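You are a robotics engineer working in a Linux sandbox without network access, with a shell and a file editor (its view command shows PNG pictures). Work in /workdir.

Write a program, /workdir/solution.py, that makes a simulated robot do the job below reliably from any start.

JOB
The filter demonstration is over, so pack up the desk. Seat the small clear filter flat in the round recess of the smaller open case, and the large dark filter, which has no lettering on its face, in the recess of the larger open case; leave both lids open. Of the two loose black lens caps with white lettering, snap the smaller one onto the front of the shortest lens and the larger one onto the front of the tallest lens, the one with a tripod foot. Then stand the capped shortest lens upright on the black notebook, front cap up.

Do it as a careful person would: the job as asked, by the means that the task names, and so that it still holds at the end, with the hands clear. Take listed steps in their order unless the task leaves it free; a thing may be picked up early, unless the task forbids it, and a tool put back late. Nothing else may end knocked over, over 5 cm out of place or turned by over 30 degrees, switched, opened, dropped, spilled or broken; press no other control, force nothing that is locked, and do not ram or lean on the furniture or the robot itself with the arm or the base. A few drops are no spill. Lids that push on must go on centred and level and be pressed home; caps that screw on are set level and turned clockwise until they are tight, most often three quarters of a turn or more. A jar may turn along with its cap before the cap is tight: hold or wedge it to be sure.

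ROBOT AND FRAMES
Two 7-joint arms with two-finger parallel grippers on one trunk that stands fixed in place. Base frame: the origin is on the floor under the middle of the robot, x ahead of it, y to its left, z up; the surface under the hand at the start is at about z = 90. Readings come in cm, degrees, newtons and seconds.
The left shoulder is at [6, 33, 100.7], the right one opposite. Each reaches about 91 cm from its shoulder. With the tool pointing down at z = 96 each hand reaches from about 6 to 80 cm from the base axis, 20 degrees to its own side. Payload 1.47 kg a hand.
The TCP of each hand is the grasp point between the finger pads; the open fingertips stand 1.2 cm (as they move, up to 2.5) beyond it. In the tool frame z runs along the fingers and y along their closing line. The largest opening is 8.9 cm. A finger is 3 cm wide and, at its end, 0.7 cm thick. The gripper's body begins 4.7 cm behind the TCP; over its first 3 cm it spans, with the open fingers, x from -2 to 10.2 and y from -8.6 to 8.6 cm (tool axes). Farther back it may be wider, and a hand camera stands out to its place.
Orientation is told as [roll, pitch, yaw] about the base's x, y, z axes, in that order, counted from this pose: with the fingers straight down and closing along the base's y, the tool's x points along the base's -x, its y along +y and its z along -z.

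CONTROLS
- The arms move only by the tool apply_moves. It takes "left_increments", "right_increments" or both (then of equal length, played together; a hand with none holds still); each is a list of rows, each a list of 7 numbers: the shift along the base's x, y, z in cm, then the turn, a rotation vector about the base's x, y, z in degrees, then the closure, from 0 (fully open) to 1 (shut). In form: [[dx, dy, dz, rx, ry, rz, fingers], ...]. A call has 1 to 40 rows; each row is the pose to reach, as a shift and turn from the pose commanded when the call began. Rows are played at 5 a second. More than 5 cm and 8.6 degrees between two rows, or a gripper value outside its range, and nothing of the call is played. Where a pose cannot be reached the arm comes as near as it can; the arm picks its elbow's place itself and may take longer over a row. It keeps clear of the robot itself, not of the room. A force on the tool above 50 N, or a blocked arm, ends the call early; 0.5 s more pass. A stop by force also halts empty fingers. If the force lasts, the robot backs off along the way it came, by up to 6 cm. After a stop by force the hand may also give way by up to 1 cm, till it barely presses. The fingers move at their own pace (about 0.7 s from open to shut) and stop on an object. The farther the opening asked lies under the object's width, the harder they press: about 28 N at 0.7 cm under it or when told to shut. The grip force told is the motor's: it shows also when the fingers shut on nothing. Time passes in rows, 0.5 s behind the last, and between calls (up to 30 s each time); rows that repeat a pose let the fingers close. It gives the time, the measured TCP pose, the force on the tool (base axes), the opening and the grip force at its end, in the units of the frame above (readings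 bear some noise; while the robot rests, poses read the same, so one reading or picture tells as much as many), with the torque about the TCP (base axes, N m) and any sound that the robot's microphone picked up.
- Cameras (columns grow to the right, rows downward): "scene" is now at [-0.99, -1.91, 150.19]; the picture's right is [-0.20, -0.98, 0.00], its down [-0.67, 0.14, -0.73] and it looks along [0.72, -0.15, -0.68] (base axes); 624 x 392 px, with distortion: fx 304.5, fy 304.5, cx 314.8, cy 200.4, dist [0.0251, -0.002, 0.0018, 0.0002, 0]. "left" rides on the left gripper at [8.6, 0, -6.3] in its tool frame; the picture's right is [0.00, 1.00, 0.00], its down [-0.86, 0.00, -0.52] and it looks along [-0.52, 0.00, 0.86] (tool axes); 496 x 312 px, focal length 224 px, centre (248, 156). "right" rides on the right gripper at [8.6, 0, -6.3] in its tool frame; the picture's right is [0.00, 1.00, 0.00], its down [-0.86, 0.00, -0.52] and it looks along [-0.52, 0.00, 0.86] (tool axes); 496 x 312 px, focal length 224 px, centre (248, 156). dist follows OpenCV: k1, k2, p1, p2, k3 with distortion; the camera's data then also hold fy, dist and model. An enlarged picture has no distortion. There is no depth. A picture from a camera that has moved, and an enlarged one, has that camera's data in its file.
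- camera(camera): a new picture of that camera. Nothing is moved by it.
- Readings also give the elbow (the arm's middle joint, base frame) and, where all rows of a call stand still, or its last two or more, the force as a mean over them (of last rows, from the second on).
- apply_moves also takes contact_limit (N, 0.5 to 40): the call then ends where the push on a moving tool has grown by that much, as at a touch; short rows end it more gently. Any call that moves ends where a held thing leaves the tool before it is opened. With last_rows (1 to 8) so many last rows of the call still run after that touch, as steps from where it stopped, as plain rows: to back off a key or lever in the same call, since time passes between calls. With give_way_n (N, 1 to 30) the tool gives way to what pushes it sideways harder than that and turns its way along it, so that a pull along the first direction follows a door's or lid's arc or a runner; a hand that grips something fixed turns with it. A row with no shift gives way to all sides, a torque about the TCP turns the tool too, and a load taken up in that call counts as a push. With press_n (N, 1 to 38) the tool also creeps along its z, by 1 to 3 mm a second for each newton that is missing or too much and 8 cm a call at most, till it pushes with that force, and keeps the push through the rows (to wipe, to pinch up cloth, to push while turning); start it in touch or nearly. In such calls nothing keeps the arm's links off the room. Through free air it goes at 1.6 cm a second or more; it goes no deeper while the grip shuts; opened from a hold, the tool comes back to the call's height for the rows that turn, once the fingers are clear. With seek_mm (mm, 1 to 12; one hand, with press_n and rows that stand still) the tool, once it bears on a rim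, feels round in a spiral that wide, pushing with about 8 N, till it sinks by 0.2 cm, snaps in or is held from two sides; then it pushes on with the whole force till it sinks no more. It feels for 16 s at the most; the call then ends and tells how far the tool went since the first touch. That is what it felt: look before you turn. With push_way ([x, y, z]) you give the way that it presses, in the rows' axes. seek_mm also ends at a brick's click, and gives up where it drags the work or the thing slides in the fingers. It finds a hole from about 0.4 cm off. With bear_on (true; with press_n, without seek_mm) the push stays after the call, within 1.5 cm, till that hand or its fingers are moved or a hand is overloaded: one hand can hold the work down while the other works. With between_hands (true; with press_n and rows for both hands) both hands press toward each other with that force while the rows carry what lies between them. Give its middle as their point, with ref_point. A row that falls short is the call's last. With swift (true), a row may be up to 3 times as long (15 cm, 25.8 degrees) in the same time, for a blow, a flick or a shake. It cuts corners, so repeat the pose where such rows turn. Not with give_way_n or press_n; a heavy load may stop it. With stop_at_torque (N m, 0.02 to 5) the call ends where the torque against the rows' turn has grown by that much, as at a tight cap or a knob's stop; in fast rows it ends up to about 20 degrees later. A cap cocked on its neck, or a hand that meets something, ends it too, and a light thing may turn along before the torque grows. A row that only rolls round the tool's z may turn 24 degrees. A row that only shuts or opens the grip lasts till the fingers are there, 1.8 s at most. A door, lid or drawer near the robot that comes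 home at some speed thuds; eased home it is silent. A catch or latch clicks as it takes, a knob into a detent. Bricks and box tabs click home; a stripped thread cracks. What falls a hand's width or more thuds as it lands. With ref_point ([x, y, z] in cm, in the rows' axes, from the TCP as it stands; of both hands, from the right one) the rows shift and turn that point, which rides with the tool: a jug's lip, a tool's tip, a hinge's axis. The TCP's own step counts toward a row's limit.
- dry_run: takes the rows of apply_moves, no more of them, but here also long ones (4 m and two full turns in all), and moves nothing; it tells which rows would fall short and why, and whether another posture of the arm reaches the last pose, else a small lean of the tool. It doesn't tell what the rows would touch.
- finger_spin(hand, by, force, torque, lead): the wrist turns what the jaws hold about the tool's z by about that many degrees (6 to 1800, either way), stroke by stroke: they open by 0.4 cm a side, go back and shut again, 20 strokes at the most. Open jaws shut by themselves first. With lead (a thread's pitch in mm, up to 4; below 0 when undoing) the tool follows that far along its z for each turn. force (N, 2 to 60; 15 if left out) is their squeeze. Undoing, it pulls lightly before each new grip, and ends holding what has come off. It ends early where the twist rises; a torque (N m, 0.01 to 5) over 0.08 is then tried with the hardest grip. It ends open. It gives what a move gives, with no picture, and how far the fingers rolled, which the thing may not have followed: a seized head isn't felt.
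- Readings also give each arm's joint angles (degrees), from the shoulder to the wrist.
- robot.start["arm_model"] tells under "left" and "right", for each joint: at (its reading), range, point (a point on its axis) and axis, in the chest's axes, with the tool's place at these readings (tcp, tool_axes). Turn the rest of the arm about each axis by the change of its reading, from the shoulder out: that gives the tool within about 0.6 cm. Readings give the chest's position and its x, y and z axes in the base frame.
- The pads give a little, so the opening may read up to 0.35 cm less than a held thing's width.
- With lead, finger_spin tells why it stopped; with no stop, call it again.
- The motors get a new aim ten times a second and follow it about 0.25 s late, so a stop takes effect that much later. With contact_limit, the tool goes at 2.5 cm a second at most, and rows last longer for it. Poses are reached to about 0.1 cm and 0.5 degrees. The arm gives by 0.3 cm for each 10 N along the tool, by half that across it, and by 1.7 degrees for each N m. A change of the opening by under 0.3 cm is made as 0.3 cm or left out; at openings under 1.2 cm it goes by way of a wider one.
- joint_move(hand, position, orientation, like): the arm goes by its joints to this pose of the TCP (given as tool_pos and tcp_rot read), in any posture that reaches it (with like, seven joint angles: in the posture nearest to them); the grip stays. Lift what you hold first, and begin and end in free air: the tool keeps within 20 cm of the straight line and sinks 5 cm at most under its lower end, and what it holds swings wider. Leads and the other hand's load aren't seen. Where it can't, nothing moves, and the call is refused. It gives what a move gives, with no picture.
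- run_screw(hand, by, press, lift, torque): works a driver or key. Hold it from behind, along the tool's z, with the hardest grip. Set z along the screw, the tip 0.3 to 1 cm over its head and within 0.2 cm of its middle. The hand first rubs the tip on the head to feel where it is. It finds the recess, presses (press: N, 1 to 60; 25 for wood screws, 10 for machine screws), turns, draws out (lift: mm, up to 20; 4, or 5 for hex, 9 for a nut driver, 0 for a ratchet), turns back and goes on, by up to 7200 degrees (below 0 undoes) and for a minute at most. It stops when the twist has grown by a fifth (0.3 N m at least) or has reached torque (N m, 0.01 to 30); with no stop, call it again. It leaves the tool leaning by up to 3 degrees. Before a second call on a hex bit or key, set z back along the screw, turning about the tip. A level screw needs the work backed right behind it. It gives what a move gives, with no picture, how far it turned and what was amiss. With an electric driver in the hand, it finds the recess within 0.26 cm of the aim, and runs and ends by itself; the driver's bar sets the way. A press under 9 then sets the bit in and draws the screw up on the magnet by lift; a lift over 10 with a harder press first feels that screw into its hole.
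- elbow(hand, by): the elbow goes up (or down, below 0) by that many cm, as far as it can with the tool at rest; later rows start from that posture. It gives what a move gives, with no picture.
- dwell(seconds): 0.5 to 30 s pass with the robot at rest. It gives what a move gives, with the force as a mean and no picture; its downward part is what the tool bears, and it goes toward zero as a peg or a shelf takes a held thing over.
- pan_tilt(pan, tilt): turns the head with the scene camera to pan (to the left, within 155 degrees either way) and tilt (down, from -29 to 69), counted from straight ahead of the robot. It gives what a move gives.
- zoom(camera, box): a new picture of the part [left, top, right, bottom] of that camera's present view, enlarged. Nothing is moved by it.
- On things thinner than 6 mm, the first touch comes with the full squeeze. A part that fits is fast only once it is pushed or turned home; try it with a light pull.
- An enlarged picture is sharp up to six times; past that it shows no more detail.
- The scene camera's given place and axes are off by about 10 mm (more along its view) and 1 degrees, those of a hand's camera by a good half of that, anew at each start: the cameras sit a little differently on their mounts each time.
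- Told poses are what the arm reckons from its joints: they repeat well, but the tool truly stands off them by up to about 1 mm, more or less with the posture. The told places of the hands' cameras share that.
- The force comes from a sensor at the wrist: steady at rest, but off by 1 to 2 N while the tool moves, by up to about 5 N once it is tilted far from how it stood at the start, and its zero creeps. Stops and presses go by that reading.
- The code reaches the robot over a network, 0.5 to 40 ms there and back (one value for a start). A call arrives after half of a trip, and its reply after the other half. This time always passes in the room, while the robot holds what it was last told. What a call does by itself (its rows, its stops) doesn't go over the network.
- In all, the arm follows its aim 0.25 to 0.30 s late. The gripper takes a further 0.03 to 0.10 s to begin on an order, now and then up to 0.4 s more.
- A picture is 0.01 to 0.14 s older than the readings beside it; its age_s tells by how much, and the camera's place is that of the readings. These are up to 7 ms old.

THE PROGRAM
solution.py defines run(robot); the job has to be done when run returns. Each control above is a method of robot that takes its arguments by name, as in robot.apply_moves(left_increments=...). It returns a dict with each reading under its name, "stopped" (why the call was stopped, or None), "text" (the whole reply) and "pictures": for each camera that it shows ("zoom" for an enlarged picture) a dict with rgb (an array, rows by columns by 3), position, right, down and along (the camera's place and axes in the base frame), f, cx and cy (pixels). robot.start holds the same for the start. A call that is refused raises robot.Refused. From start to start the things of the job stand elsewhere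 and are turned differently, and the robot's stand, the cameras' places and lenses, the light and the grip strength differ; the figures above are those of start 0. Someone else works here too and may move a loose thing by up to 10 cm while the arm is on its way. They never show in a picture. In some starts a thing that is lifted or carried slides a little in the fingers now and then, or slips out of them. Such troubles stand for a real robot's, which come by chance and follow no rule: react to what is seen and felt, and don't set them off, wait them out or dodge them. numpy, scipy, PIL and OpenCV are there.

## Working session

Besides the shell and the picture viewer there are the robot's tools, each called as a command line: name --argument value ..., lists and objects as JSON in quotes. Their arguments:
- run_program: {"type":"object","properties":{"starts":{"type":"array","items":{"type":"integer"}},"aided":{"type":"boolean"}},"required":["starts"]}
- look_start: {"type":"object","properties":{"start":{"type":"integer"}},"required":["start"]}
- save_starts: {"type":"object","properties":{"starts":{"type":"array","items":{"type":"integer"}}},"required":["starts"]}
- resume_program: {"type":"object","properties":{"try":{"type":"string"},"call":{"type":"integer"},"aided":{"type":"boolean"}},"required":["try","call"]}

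Start 0 reads:
time_s: 0.0
left_tool_pos: [31.71, 4.5, 128.42]
left_tcp_rot: [0.0, 0.0, 0.0]
left_force: [0.0, 0.0, 0.0]
left_ft_torque: [0.0, 0.0, 0.0]
left_finger_gap: 8.9
left_gripper_force: 0.2
left_joint angles: [33.3, -2.2, 13.9, 64.1, 0.6, 117.9, -132.6]
left_elbow: [8.62, 29.79, 130.19]
right_tool_pos: [30.45, -24.62, 127.91]
right_tcp_rot: [0.0, 0.1, 0.0]
right_force: [0.0, 0.0, 0.0]
right_ft_torque: [0.0, 0.0, 0.0]
right_finger_gap: 8.9
right_gripper_force: 0.1
right_joint angles: [70.8, -31.7, -25.2, 86.3, -15.2, 122.0, -139.2]
right_elbow: [4.4, -44.4, 128.1]
chest position: [-0.02, -0.01, 100.72]
chest axes: [[1.0, 0.0, 0.0], [0.0, 1.0, 0.0], [0.0, 0.0, 1.0]]
head pan, tilt: [-11.7, 42.8]
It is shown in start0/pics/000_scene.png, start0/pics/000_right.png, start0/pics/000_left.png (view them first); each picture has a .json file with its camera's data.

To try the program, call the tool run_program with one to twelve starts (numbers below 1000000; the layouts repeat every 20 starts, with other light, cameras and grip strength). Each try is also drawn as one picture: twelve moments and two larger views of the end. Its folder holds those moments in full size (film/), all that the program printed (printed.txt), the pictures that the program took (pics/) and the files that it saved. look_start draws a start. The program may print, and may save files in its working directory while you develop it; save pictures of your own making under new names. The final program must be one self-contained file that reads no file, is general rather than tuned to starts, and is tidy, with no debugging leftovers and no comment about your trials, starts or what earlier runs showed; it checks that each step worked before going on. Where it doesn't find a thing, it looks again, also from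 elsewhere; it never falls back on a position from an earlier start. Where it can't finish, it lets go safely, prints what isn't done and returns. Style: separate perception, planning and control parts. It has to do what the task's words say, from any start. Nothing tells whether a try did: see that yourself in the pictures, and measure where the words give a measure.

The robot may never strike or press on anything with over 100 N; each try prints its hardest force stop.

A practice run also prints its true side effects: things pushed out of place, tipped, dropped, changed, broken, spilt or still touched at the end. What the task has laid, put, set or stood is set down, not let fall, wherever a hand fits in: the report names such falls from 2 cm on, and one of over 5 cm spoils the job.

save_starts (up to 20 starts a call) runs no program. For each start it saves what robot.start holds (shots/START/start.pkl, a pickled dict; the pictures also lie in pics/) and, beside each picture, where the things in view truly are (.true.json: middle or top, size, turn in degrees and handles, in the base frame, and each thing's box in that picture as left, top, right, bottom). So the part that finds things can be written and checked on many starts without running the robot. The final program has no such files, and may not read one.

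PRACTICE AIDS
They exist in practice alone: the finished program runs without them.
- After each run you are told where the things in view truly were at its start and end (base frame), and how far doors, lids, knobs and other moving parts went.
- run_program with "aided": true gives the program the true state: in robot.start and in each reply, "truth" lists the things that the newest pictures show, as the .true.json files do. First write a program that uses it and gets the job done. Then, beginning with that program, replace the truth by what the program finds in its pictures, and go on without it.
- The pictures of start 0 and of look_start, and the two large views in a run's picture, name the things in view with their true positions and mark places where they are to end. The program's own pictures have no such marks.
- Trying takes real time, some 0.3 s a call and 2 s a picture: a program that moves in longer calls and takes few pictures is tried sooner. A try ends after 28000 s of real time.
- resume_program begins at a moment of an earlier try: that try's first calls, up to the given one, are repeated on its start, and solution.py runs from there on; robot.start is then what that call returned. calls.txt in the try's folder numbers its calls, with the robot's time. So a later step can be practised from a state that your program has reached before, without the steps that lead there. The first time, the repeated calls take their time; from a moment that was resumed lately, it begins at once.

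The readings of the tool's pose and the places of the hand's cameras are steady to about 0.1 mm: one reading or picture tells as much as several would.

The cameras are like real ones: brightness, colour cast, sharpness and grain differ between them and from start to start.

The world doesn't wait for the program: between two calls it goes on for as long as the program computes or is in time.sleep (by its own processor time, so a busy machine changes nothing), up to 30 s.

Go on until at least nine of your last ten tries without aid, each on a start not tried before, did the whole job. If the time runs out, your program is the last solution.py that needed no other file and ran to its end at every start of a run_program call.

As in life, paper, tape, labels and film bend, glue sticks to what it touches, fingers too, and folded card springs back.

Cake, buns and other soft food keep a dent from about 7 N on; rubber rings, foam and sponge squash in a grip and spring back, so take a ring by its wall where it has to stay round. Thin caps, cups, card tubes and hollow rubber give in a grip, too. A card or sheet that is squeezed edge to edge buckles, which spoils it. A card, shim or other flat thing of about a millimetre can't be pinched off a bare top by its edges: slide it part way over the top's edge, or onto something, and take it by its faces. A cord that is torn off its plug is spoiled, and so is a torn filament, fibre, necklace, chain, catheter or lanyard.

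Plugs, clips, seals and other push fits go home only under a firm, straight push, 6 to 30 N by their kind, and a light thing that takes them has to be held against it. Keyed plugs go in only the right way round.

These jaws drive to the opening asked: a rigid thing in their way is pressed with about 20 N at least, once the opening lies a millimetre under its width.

```bash
cd /workdir; ls -laR . | head -50; cat start0/pics/*.json; nproc; free -g; python3 -c "import cv2, scipy, numpy; print(cv2.__version__, scipy.__version__, numpy.__version__)"; pip list 2>/dev/null
```

```text
.:
total 16
drwxr-xr-x  4 agent agent 4096 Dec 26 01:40 .
drwxr-xr-x 22 root  root  4096 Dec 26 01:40 ..
drwxr-xr-x  2 agent agent 4096 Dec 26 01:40 pics
drwxr-xr-x  3 agent agent 4096 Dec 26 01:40 start0

./pics:
total 8
drwxr-xr-x 2 agent agent 4096 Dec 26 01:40 .
drwxr-xr-x 4 agent agent 4096 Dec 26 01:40 ..

./start0:
total 12
drwxr-xr-x 3 agent agent 4096 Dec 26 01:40 .
drwxr-xr-x 4 agent agent 4096 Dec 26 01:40 ..
drwxr-xr-x 2 agent agent 4096 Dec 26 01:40 pics

./start0/pics:
total 876
drwxr-xr-x 2 agent agent   4096 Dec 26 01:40 .
drwxr-xr-x 3 agent agent   4096 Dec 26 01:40 ..
-rw-r--r-- 1 agent agent    191 Jan  1  1970 000_left.json
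-rw-r--r-- 1 agent agent 254589 Jan  1  1970 000_left.png
-rw-r--r-- 1 agent agent    195 Jan  1  1970 000_right.json
-rw-r--r-- 1 agent agent 255772 Jan  1  1970 000_right.png
-rw-r--r-- 1 agent agent    274 Jan  1  1970 000_scene.json
-rw-r--r-- 1 agent agent 360427 Jan  1  1970 000_scene.png
{"position": [23.09, 4.52, 134.75], "right": [0.0001, 1.0, -0.0008], "down": [0.8554, 0.0003, 0.518], "along": [0.518, -0.0008, -0.8554], "f": 224.3, "cx": 248.0, "cy": 156.0, "age_s": 0.076}{"position": [21.8, -24.65, 134.18], "right": [-0.0003, 1.0, -0.0004], "down": [0.8563, 0.0004, 0.5165], "along": [0.5165, -0.0003, -0.8563], "f": 224.3, "cx": 248.0, "cy": 156.0, "age_s": 0.074}{"position": [-0.99, -1.91, 150.19], "right": [-0.2028, -0.9792, 0.0], "down": [-0.6656, 0.1379, -0.7335], "along": [0.7182, -0.1488, -0.6797], "f": 304.5, "cx": 314.8, "cy": 200.4, "fy": 304.5, "dist": [0.0251, -0.002, 0.0018, 0.0002, 0], "model": "radial", "age_s": 0.089}2
               total        used        free      shared  buff/cache   available
Mem:               3           0           3           0           0           3
Swap:              0           0           0
4.12.0 1.16.1 2.3.5
```

View /workdir/start0/pics/000_scene.png

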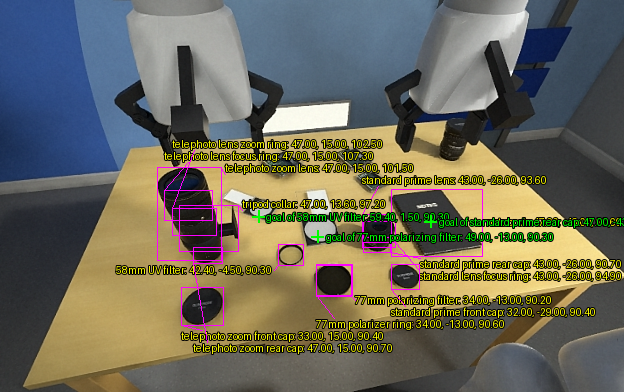

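View /workdir/start0/pics/000_right.png

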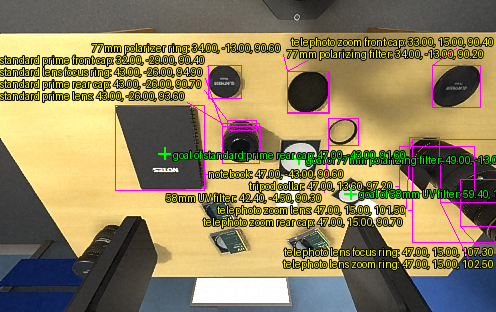

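View /workdir/start0/pics/000_left.png

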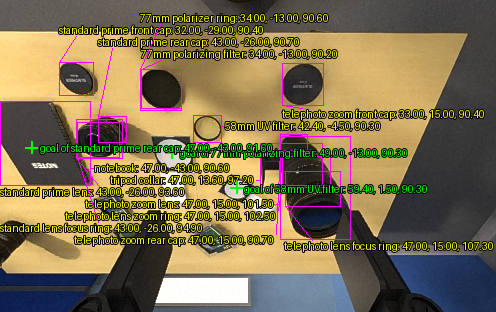

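save_starts --starts '[0,1,2,3,4,5,6,7,8,9,10,11,12,13,14,15,16,17,18,19]'

```text
shots/0: start.pkl, pics/000_scene.true.json, pics/000_right.true.json, pics/000_left.true.json
shots/1: start.pkl, pics/000_scene.true.json, pics/000_right.true.json, pics/000_left.true.json
shots/2: start.pkl, pics/000_scene.true.json, pics/000_right.true.json, pics/000_left.true.json
shots/3: start.pkl, pics/000_scene.true.json, pics/000_right.true.json, pics/000_left.true.json
shots/4: start.pkl, pics/000_scene.true.json, pics/000_right.true.json, pics/000_left.true.json
shots/5: start.pkl, pics/000_scene.true.json, pics/000_right.true.json, pics/000_left.true.json
shots/6: start.pkl, pics/000_scene.true.json, pics/000_right.true.json, pics/000_left.true.json
shots/7: start.pkl, pics/000_scene.true.json, pics/000_right.true.json, pics/000_left.true.json
shots/8: start.pkl, pics/000_scene.true.json, pics/000_right.true.json, pics/000_left.true.json
shots/9: start.pkl, pics/000_scene.true.json, pics/000_right.true.json, pics/000_left.true.json
shots/10: start.pkl, pics/000_scene.true.json, pics/000_right.true.json, pics/000_left.true.json
shots/11: start.pkl, pics/000_scene.true.json, pics/000_right.true.json, pics/000_left.true.json
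shots/12: start.pkl, pics/000_scene.true.json, pics/000_right.true.json, pics/000_left.true.json
shots/13: start.pkl, pics/000_scene.true.json, pics/000_right.true.json, pics/000_left.true.json
shots/14: start.pkl, pics/000_scene.true.json, pics/000_right.true.json, pics/000_left.true.json
shots/15: start.pkl, pics/000_scene.true.json, pics/000_right.true.json, pics/000_left.true.json
shots/16: start.pkl, pics/000_scene.true.json, pics/000_right.true.json, pics/000_left.true.json
shots/17: start.pkl, pics/000_scene.true.json, pics/000_right.true.json, pics/000_left.true.json
shots/18: start.pkl, pics/000_scene.true.json, pics/000_right.true.json, pics/000_left.true.json
shots/19: start.pkl, pics/000_scene.true.json, pics/000_right.true.json, pics/000_left.true.json
```

```bash
cd /workdir; ls -R shots/0; cat shots/0/pics/000_scene.true.json; echo; python3 -c "
import pickle
d=pickle.load(open('shots/0/start.pkl','rb'))
for k,v in d.items():
    if k=='pictures':
        for c,p in v.items(): print(c,{a:(b if a!='rgb' else b.shape) for a,b in p.items()})
    else: print(k,':',v)
"
```

```text
shots/0:
pics
start.pkl

shots/0/pics:
000_left.json
000_left.png
000_left.true.json
000_right.json
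000_right.png
000_right.true.json
000_scene.json
000_scene.png
000_scene.true.json
{"time_s": 0.0, "things": [{"name": "58mm UV filter", "centre": [42.4, -4.5, 90.3], "size": [6.0, 6.0, 0.7], "yaw": -67.0, "tilt": 0, "foot_top_z": [90.0, 90.7], "box": [278, 244, 303, 265]}, {"name": "58mm UV filter case", "top": [59.4, 1.5, 90.3], "size": [6.7, 7.4], "yaw": 147.0}, {"name": "77mm polarizing filter", "centre": [34.0, -13.0, 90.2], "size": [7.9, 7.9, 0.5], "yaw": -90.0, "tilt": 0, "foot_top_z": [90.0, 90.5], "box": [316, 265, 351, 296]}, {"name": "77mm polarizing filter case", "top": [49.0, -13.0, 90.3], "size": [8.6, 9.3], "yaw": 90.0}, {"name": "standard prime lens", "centre": [43.0, -26.0, 93.6], "size": [7.4, 7.4, 5.5], "yaw": -90.0, "tilt": 0, "foot_top_z": [90.8, 96.3], "box": [362, 214, 395, 247]}, {"name": "telephoto zoom lens", "centre": [47.0, 15.0, 101.5], "size": [8.6, 8.6, 21.4], "yaw": -90.0, "tilt": 0, "foot_top_z": [90.8, 112.2], "box": [157, 167, 221, 260]}, {"name": "standard prime rear cap", "centre": [43.0, -26.0, 90.7], "size": [6.7, 6.7, 1.4], "yaw": -90.0, "tilt": 0, "foot_top_z": [90.0, 91.4], "box": [363, 237, 390, 252]}, {"name": "notebook", "centre": [47.0, -43.0, 90.6], "size": [15.5, 21.0, 1.3], "yaw": -90.0, "tilt": 0, "foot_top_z": [90.0, 91.3], "box": [391, 189, 482, 256]}, {"name": "telephoto lens focus ring", "centre": [47.0, 15.0, 107.3], "handles": [[47.0, 15.0, 107.3]], "moves": "turns", "axis": [0.0, 0.0, 1.0], "pivot": [47.0, 15.0, 107.3], "now": 0.0, "shut_open": [0.0, 110.0], "box": [164, 190, 212, 220]}, {"name": "telephoto lens zoom ring", "centre": [47.0, 15.0, 102.5], "handles": [[47.0, 15.0, 102.5]], "moves": "turns", "axis": [0.0, 0.0, 1.0], "pivot": [47.0, 15.0, 102.5], "now": 0.0, "shut_open": [0.0, 80.0], "box": [172, 208,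 216, 235]}, {"name": "standard lens focus ring", "centre": [43.0, -26.0, 94.9], "handles": [[43.0, -26.0, 94.9]], "moves": "turns", "axis": [0.0, 0.0, 1.0], "pivot": [43.0, -26.0, 94.9], "now": 0.0, "shut_open": [0.0, 110.0], "box": [363, 221, 395, 242]}, {"name": "tripod collar", "centre": [47.0, 13.6, 97.2], "handles": [[47.0, 7.3, 100.4]], "moves": "turns", "axis": [0.0, 0.0, 1.0], "pivot": [47.0, 15.0, 97.0], "now": 0.0, "shut_open": [0.0, 90.0], "box": [179, 205, 238, 251]}, {"name": "standard prime front cap", "centre": [32.0, -29.0, 90.4], "size": [6.0, 6.0, 0.8], "yaw": -90.0, "tilt": 0, "foot_top_z": [90.0, 90.8], "box": [391, 264, 419, 289]}, {"name": "77mm polarizer ring", "centre": [34.0, -13.0, 90.6], "handles": [[34.0, -13.0, 90.6]], "moves": "turns", "axis": [0.0, 0.0, 1.0], "pivot": [34.0, -13.0, 90.6], "now": -0.0, "shut_open": [0.0, 360.0], "box": [316, 264, 352, 295]}, {"name": "telephoto zoom front cap", "centre": [33.0, 15.0, 90.4], "size": [7.9, 7.9, 0.8], "yaw": -90.0, "tilt": 0, "foot_top_z": [90.0, 90.8], "box": [181, 287, 223, 325]}, {"name": "telephoto zoom rear cap", "centre": [47.0, 15.0, 90.7], "size": [6.7, 6.7, 1.4], "yaw": -90.0, "tilt": 0, "foot_top_z": [90.0, 91.4], "box": [193, 247, 222, 263]}]}
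stopped : None
text : time_s: 0.0
left_tool_pos: [31.71, 4.5, 128.42]
left_tcp_rot: [0.0, 0.0, 0.0]
left_force: [0.0, 0.0, 0.0]
left_ft_torque: [0.0, 0.0, 0.0]
left_finger_gap: 8.9
left_gripper_force: 0.2
left_joint angles: [33.3, -2.2, 13.9, 64.1, 0.6, 117.9, -132.6]
left_elbow: [8.62, 29.79, 130.19]
right_tool_pos: [30.45, -24.62, 127.91]
right_tcp_rot: [0.0, 0.1, 0.0]
right_force: [0.0, 0.0, 0.0]
right_ft_torque: [0.0, 0.0, 0.0]
right_finger_gap: 8.9
right_gripper_force: 0.1
right_joint angles: [70.8, -31.7, -25.2, 86.3, -15.2, 122.0, -139.2]
right_elbow: [4.4, -44.4, 128.1]
chest position: [-0.02, -0.01, 100.72]
chest axes: [[1.0, 0.0, 0.0], [0.0, 1.0, 0.0], [0.0, 0.0, 1.0]]
head pan, tilt: [-11.7, 42.8]
time_s : 0.0
left_tool_pos : [31.71, 4.5, 128.42]
left_tcp_rot : [0.0, 0.0, 0.0]
left_force : [0.0, 0.0, 0.0]
left_ft_torque : [0.0, 0.0, 0.0]
left_finger_gap : 8.9
left_gripper_force : 0.2
left_joint angles : [33.3, -2.2, 13.9, 64.1, 0.6, 117.9, -132.6]
left_elbow : [8.62, 29.79, 130.19]
right_tool_pos : [30.45, -24.62, 127.91]
right_tcp_rot : [0.0, 0.1, 0.0]
right_force : [0.0, 0.0, 0.0]
right_ft_torque : [0.0, 0.0, 0.0]
right_finger_gap : 8.9
right_gripper_force : 0.1
right_joint angles : [70.8, -31.7, -25.2, 86.3, -15.2, 122.0, -139.2]
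right_elbow : [4.4, -44.4, 128.1]
chest position : [-0.02, -0.01, 100.72]
chest axes : [[1.0, 0.0, 0.0], [0.0, 1.0, 0.0], [0.0, 0.0, 1.0]]
head pan, tilt : [-11.7, 42.8]
scene {'position': array([ -0.99,  -1.91, 150.19]), 'right': array([-0.2028, -0.9792,  0.    ]), 'down': array([-0.6656,  0.1379, -0.7335]), 'along': array([ 0.7182, -0.1488, -0.6797]), 'f': 304.5, 'cx': 314.8, 'cy': 200.4, 'fy': 304.5, 'dist': array([ 0.0251, -0.002 ,  0.0018,  0.0002,  0.    ]), 'model': 'radial', 'age_s': 0.089, 'rgb': (392, 624, 3)}
right {'position': array([ 21.8 , -24.65, 134.18]), 'right': array([-3.e-04,  1.e+00, -4.e-04]), 'down': array([8.563e-01, 4.000e-04, 5.165e-01]), 'along': array([ 5.165e-01, -3.000e-04, -8.563e-01]), 'f': 224.3, 'cx': 248.0, 'cy': 156.0, 'age_s': 0.074, 'rgb': (312, 496, 3)}
left {'position': array([ 23.09,   4.52, 134.75]), 'right': array([ 1.e-04,  1.e+00, -8.e-04]), 'down': array([8.554e-01, 3.000e-04, 5.180e-01]), 'along': array([ 5.180e-01, -8.000e-04, -8.554e-01]), 'f': 224.3, 'cx': 248.0, 'cy': 156.0, 'age_s': 0.076, 'rgb': (312, 496, 3)}
arm_model : {'left': {'at': [33.27, -2.2, 13.91, 64.14, 0.58, 117.95, -132.57], 'range': [[-175.0, 175.0], [-116.0, 118.0], [-175.0, 175.0], [-3.0, 181.0], [-175.0, 175.0], [-95.0, 178.0], [-175.0, 175.0]], 'point': [[6.0, 33.0, 0.0], [6.0, 33.0, 0.0], [5.06, 33.62, 29.28], [8.62, 29.77, 29.47], [26.55, 10.12, 52.4], [26.55, 10.12, 52.4], [31.7, 4.51, 42.7]], 'axis': [[0.0, 0.0, -1.0], [0.5486, 0.8361, 0.0], [0.0321, -0.0211, -0.9993], [0.7333, 0.6798, 0.0092], [-0.5971, 0.6505, -0.4695], [0.7366, 0.6763, 0.0003], [-0.0009, 0.0005, 1.0]], 'slides': [False, False, False, False, False, False, False], 'tcp': [31.72, 4.51, 27.72], 'tool_axes': [[-1.0, 0.0002, -0.0009], [0.0002, 1.0, -0.0005], [0.0009, -0.0005, -1.0]]},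 'right': {'at': [70.76, -31.68, -25.17, 86.35, -15.2, 121.95, -139.2], 'range': [[-175.0, 175.0], [-116.0, 118.0], [-175.0, 175.0], [-3.0, 181.0], [-175.0, 175.0], [-95.0, 178.0], [-175.0, 175.0]], 'point': [[6.0, -33.0, 0.0], [6.0, -33.0, 0.0], [0.93, -47.53, 24.93], [4.37, -44.45, 27.43], [24.73, -29.59, 51.88], [24.73, -29.59, 51.88], [30.47, -24.62, 42.18]], 'axis': [[0.0, 0.0, 1.0], [-0.9442, 0.3295, 0.0], [-0.1731, -0.4959, 0.851], [-0.7353, 0.6399, 0.2234], [0.6429, 0.5543, 0.5286], [-0.6533, 0.7571, 0.0008], [-0.001, 0.0002, -1.0]], 'slides': [False, False, False, False, False, False, False], 'tcp': [30.46, -24.62, 27.2], 'tool_axes': [[-1.0, 0.0, 0.001], [0.0, 1.0, 0.0002], [-0.001, 0.0002, -1.0]]}}
```

```bash
cd /workdir; mkdir -p dev view; cat > dev/montage.py <<'EOF'
import pickle, cv2, numpy as np, sys
def load(s): return pickle.load(open(f'/workdir/shots/{s}/start.pkl','rb'))
if __name__=='__main__':
    for g in range(4):
        ims=[]
        for s in range(g*6,min(20,g*6+6)):
            im=load(s)['scene']['rgb'][:,:,::-1].copy()
            cv2.putText(im,str(s),(5,25),0,0.9,(0,0,255),2)
            ims.append(im)
        while len(ims)<6: ims.append(np.zeros_like(ims[0]))
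        cv2.imwrite(f'/workdir/view/m{g}.png',np.vstack([np.hstack(ims[i:i+2]) for i in (0,2,4)]))
    d=load(0)
    cv2.imwrite('/workdir/view/s0.png',cv2.resize(d['scene']['rgb'][100:350,100:540,::-1],None,fx=3.2,fy=3.2,interpolation=cv2.INTER_CUBIC))
    cv2.imwrite('/workdir/view/r0.png',cv2.resize(d['right']['rgb'][:,:,::-1],None,fx=3,fy=3,interpolation=cv2.INTER_CUBIC))
EOF
python3 dev/montage.py
python3 - <<'EOF'
import json,pickle
for s in range(20):
    T={}
    for c in ('scene','left','right'):
        for t in json.load(open(f'/workdir/shots/{s}/pics/000_{c}.true.json'))['things']: T.setdefault(t['name'],t)
    d=pickle.load(open(f'/workdir/shots/{s}/start.pkl','rb'))
    print(s, d['left_tool_pos'],d['right_tool_pos'],d['head pan, tilt'], d['scene']['position'],d['scene']['f'],d['left']['f'])
    for n in ['58mm UV filter','58mm UV filter case','77mm polarizing filter','77mm polarizing filter case','standard prime lens','telephoto zoom lens','notebook','standard prime front cap','telephoto zoom front cap']:
        t=T.get(n)
        if t: print('   ',n,t.get('centre',t.get('top')),t['size'],t['yaw'])
        else: print('   ',n,'--')
    print('    others',[n for n in T if n not in ['58mm UV filter','58mm UV filter case','77mm polarizing filter','77mm polarizing filter case','standard prime lens','telephoto zoom lens','notebook','standard prime front cap','telephoto zoom front cap','standard prime rear cap','telephoto lens focus ring','telephoto lens zoom ring','standard lens focus ring','tripod collar','77mm polarizer ring','telephoto zoom rear cap']])
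EOF
```

```text
Traceback (most recent call last):
  File "/workdir/dev/montage.py", line 7, in <module>
    im=load(s)['scene']['rgb'][:,:,::-1].copy()
       ~~~~~~~^^^^^^^^^
KeyError: 'scene'
Traceback (most recent call last):
  File "<stdin>", line 7, in <module>
KeyError: 'scene'
```

View /workdir/view/s0.png

```text
The path /workdir/view/s0.png does not exist. Please provide a valid path.
```

View /workdir/view/m0.png

```text
The path /workdir/view/m0.png does not exist. Please provide a valid path.
```

```bash
cd /workdir; sed -i "s/load(s)\['scene'\]/load(s)['pictures']['scene']/; s/d\['scene'\]/d['pictures']['scene']/; s/d\['right'\]/d['pictures']['right']/" dev/montage.py; python3 dev/montage.py
python3 - <<'EOF'
import json,pickle
for s in range(20):
    T={}
    for c in ('scene','left','right'):
        for t in json.load(open(f'/workdir/shots/{s}/pics/000_{c}.true.json'))['things']: T.setdefault(t['name'],t)
    d=pickle.load(open(f'/workdir/shots/{s}/start.pkl','rb'))
    P=d['pictures']
    print(s, d['left_tool_pos'],d['right_tool_pos'],d['head pan, tilt'], P['scene']['position'],P['scene']['f'],P['left']['f'])
    o=[]
    for n in ['58mm UV filter','58mm UV filter case','77mm polarizing filter','77mm polarizing filter case','standard prime lens','telephoto zoom lens','notebook','standard prime front cap','telephoto zoom front cap']:
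        t=T.get(n)
        if t: o.append(f"{t.get('centre',t.get('top'))}{t['size'] if s<4 else ''}{t['yaw']}".replace(' ',''))
        else: o.append('--')
    print('   ',' '.join(o))
    ot=[n for n in T if n not in ['58mm UV filter','58mm UV filter case','77mm polarizing filter','77mm polarizing filter case','standard prime lens','telephoto zoom lens','notebook','standard prime front cap','telephoto zoom front cap','standard prime rear cap','telephoto lens focus ring','telephoto lens zoom ring','standard lens focus ring','tripod collar','77mm polarizer ring','telephoto zoom rear cap']]
    if ot: print('    others',ot)
EOF
```

```text
0 [31.71, 4.5, 128.42] [30.45, -24.62, 127.91] [-11.7, 42.8] [ -0.99  -1.91 150.19] 304.5 224.3
    [42.4,-4.5,90.3][6.0,6.0,0.7]-67.0 [59.4,1.5,90.3][6.7,7.4]147.0 [34.0,-13.0,90.2][7.9,7.9,0.5]-90.0 [49.0,-13.0,90.3][8.6,9.3]90.0 [43.0,-26.0,93.6][7.4,7.4,5.5]-90.0 [47.0,15.0,101.5][8.6,8.6,21.4]-90.0 [47.0,-43.0,90.6][15.5,21.0,1.3]-90.0 [32.0,-29.0,90.4][6.0,6.0,0.8]-90.0 [33.0,15.0,90.4][7.9,7.9,0.8]-90.0
1 [29.46, 12.48, 127.85] [37.85, -10.25, 123.32] [6.3, 40.9] [ -0.68   1.05 150.52] 275.6 224.3
    [40.9,9.9,90.3][6.0,6.0,0.7]38.0 [57.7,16.7,90.3][6.7,7.4]83.0 [44.0,2.0,90.2][7.9,7.9,0.5]-90.0 [59.0,2.0,90.3][8.6,9.3]90.0 [53.0,-11.0,93.6][7.4,7.4,5.5]-90.0 [57.0,30.0,101.5][8.6,8.6,21.4]-90.0 [57.0,-28.0,90.6][15.5,21.0,1.3]-90.0 [42.0,-14.0,90.4][6.0,6.0,0.8]-90.0 [43.0,30.0,90.4][7.9,7.9,0.8]-90.0
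2 [26.4, 18.01, 133.06] [36.51, -14.12, 123.38] [9.3, 49.4] [ -1.58   1.41 149.16] 324.0 224.3
    [42.3,10.9,90.3][6.0,6.0,0.7]-146.0 [66.3,20.4,90.3][6.7,7.4]-94.0 [39.0,2.0,90.2][7.9,7.9,0.5]-90.0 [54.0,2.0,90.3][8.6,9.3]90.0 [48.0,-11.0,93.6][7.4,7.4,5.5]-90.0 [52.0,30.0,101.5][8.6,8.6,21.4]-90.0 [51.1,-26.7,90.6][15.5,21.0,1.3]-87.0 [37.0,-14.0,90.4][6.0,6.0,0.8]-90.0 --
3 [25.81, 18.99, 132.65] [30.61, -9.38, 129.26] [13.1, 42.6] [ -1.01   2.13 150.23] 261.0 224.3
    [37.3,16.5,90.3][6.0,6.0,0.7]-123.0 [59.4,16.4,90.3][6.7,7.4]-141.0 [44.0,7.0,90.2][7.9,7.9,0.5]-90.0 [59.0,7.3,90.9][8.6,9.3]90.0 [53.0,-6.0,93.6][7.4,7.4,5.5]-90.0 [57.0,35.0,101.5][8.6,8.6,21.4]-90.0 [57.0,-23.0,90.6][15.5,21.0,1.3]-90.0 [42.0,-9.0,90.4][6.0,6.0,0.8]-90.0 --
4 [30.48, 9.86, 126.31] [32.7, -21.55, 123.42] [1.1, 42.6] [ -0.77   0.18 150.22] 243.7 224.3
    [42.2,4.5,90.3]61.0 [65.7,1.0,90.3]129.0 [34.0,-8.0,90.2]-90.0 [49.0,-8.0,90.3]90.0 [43.0,-21.0,93.6]-90.0 [47.0,20.0,101.5]-90.0 [46.2,-38.9,90.6]-5.0 [32.0,-24.0,90.4]-90.0 [33.0,20.0,90.4]-90.0
5 [29.99, 11.23, 126.86] [34.71, -18.16, 123.34] [5.8, 46.7] [ -1.22   0.91 149.56] 310.5 224.3
    [32.8,3.6,90.3]166.0 [55.9,14.8,90.3]65.0 [39.0,-3.0,90.2]-90.0 [54.0,-3.0,90.3]90.0 [48.0,-16.0,93.6]-90.0 [52.0,25.0,101.5]-90.0 [52.0,-33.0,90.6]-90.0 [37.0,-19.0,90.4]-90.0 [38.0,25.0,90.4]-90.0
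6 [30.86, 8.65, 127.25] [36.56, -14.08, 123.37] [-5.1, 54.5] [ -2.1   -0.72 148.4 ] 252.3 224.3
    [39.4,10.6,90.3]168.0 [62.4,14.8,90.3]168.0 [39.0,-8.0,90.2]-90.0 [54.0,-8.0,90.3]90.0 [48.0,-21.0,93.6]-90.0 [52.0,20.0,101.5]-90.0 [52.0,-38.0,90.6]-90.0 [37.0,-24.0,90.4]-90.0 [38.0,20.0,90.4]-90.0
7 [29.14, 13.24, 127.29] [28.45, -14.95, 132.03] [-11.1, 53.5] [ -2.1   -1.6  148.53] 249.9 224.3
    [39.7,3.7,90.3]-165.0 [72.5,11.3,90.7]-43.0 [44.0,-3.0,90.2]-90.0 [58.9,-3.1,90.6]91.0 [53.0,-16.0,93.6]-90.0 [57.0,25.0,101.5]-90.0 [57.0,-33.0,90.6]-90.0 [42.0,-19.0,90.4]-90.0 [43.0,25.0,90.4]-90.0
8 [34.04, 19.38, 126.91] [32.72, -32.99, 127.01] [-4.1, 55.4] [ -2.2   -0.57 148.27] 257.6 224.3
    [38.0,14.7,90.3]99.0 [67.1,19.5,90.3]164.0 [34.0,-3.0,90.2]-90.0 [49.0,-3.0,90.3]90.0 [43.0,-16.0,93.6]-90.0 [47.0,25.0,101.5]-90.0 [47.0,-33.0,90.6]-90.0 [32.0,-19.0,90.4]-90.0 [33.0,25.0,90.4]-90.0
9 [17.47, 26.84, 134.79] [38.71, 5.92, 123.32] [33.7, 54.0] [ -3.38   4.55 148.47] 308.0 224.3
    [18.3,47.3,90.3]4.0 [30.7,71.1,90.3]175.0 [33.2,36.1,90.2]-45.0 [43.8,46.7,90.3]135.0 [48.8,33.3,93.6]-45.0 [22.6,65.1,101.5]-45.0 [65.0,23.7,90.6]-142.0 [43.1,23.4,90.4]-45.0 --
10 [31.06, 8.07, 128.18] [33.8, -19.82, 125.44] [-10.2, 43.6] [ -1.01  -1.66 150.06] 297.1 224.3
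    [33.0,0.8,90.3]-57.0 [57.1,13.2,90.3]-34.0 [34.0,-8.0,90.2]-90.0 [49.0,-8.0,90.3]90.0 [43.0,-21.0,93.6]-90.0 [47.0,20.0,101.5]-90.0 [46.9,-39.2,90.6]168.0 [32.0,-24.0,90.4]-90.0 [33.0,20.0,90.4]-90.0
11 [37.81, 10.02, 123.4] [35.86, -15.72, 126.23] [-1.1, 53.4] [ -1.93  -0.16 148.56] 256.7 224.3
    [42.2,-8.2,90.3]-135.0 [40.3,7.6,90.3]36.0 [44.0,-8.0,90.9]-90.0 [59.0,-8.0,90.3]90.0 [53.0,-21.0,93.6]-90.0 [57.0,20.0,101.5]-90.0 [57.0,-38.0,90.6]-90.0 -- [43.0,20.0,90.4]-90.0
    others ['58mm UV filter case lid']
12 [37.83, 10.17, 123.35] [34.22, -19.12, 123.38] [0.6, 42.1] [-7.3000e-01  1.0000e-01  1.5031e+02] 270.4 224.3
    [48.7,-1.8,90.3]-75.0 [42.2,7.9,90.3]84.0 [49.0,-8.0,90.6]-90.0 [64.0,-8.0,90.3]90.0 [58.0,-21.0,93.6]-90.0 [62.0,20.0,101.5]-90.0 [62.0,-38.0,90.6]-90.0 [47.0,-24.0,90.4]-90.0 [48.0,20.0,90.4]-90.0
    others ['58mm UV filter case lid']
13 [27.17, 16.95, 129.81] [37.58, -11.06, 123.32] [-7.0, 40.6] [ -0.67  -1.17 150.55] 238.3 224.3
    [36.7,8.2,90.3]56.0 [55.4,24.2,90.3]-98.0 [39.2,6.9,90.9]-90.0 [54.0,7.0,90.3]90.0 [48.0,-6.0,93.6]-90.0 [52.0,35.0,101.5]-90.0 [52.4,-24.1,90.6]17.0 [37.0,-9.0,90.4]-90.0 [38.0,35.0,90.4]-90.0
14 [31.33, 6.81, 123.36] [32.45, -21.82, 126.37] [-3.5, 45.0] [ -1.02  -0.56 149.83] 297.6 224.3
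    [28.5,3.8,90.3]115.0 [66.1,9.7,90.3]48.0 [34.0,-13.0,90.2]-90.0 [49.0,-13.0,90.3]90.0 [43.0,-26.0,93.6]-90.0 [47.0,15.0,101.5]-90.0 [47.0,-43.0,90.6]-90.0 [32.0,-29.0,90.4]-90.0 [33.0,15.0,90.4]-90.0
15 [31.0, 23.94, 128.47] [46.09, -4.43, 123.3] [6.4, 44.6] [ -1.02   1.03 149.91] 267.7 224.3
    [35.6,24.3,90.3]82.0 [36.3,14.8,90.7]-10.0 [33.9,6.9,90.9]-90.0 [49.0,7.0,90.3]90.0 [43.0,-6.0,93.6]-90.0 [47.0,35.0,101.5]-90.0 [45.2,-24.5,90.6]84.0 [32.0,-9.0,90.4]-90.0 --
    others ['58mm UV filter case lid']
16 [30.46, 9.88, 130.11] [28.67, -14.38, 128.33] [-12.0, 41.4] [ -0.87  -1.98 150.44] 245.0 224.3
    [36.8,-8.5,90.3]44.0 [62.5,2.9,90.7]-16.0 [39.2,-8.0,90.9]-89.0 [54.0,-8.1,90.9]90.0 [48.0,-21.0,93.6]-90.0 [52.0,20.0,101.5]-90.0 [52.0,-38.0,90.6]-90.0 [37.0,-24.0,90.4]-90.0 [38.0,20.0,90.4]-90.0
17 [31.23, 7.11, 123.34] [35.13, -17.24, 123.37] [-15.2, 42.2] [ -1.07  -2.48 150.3 ] 283.8 224.3
    [45.8,-3.6,90.3]108.0 [60.2,2.2,90.3]-146.0 [39.0,-8.0,90.2]-90.0 [54.0,-8.0,90.3]90.0 [48.0,-21.0,93.6]-90.0 [52.0,20.0,101.5]-90.0 [52.0,-38.0,90.6]-90.0 [37.0,-24.0,90.4]-90.0 [38.0,20.0,90.4]-90.0
18 [45.94, 5.47, 123.33] [33.54, -20.25, 123.33] [-19.9, 55.7] [ -2.69  -2.71 148.23] 251.3 224.3
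    [42.0,0.7,90.3]-147.0 [64.4,-5.5,90.3]-176.0 [39.0,-13.0,90.2]-90.0 [54.0,-12.8,90.6]91.0 [48.0,-26.0,93.6]-90.0 [52.0,15.0,101.5]-90.0 [52.0,-43.0,90.6]-90.0 [37.0,-29.0,90.4]-90.0 [38.0,15.0,90.4]-90.0
19 [31.43, 6.36, 123.32] [34.46, -18.61, 123.33] [-11.3, 52.1] [ -1.94  -1.66 148.74] 317.7 224.3
    [33.3,-1.3,90.3]156.0 [62.1,4.4,90.7]-55.0 [34.0,-8.0,90.5]-90.0 [48.7,-8.4,90.7]92.0 [43.0,-21.0,93.6]-90.0 [47.0,20.0,101.5]-90.0 [47.0,-38.0,90.6]-90.0 [32.0,-24.0,90.4]-90.0 [33.0,20.0,90.4]-90.0
```

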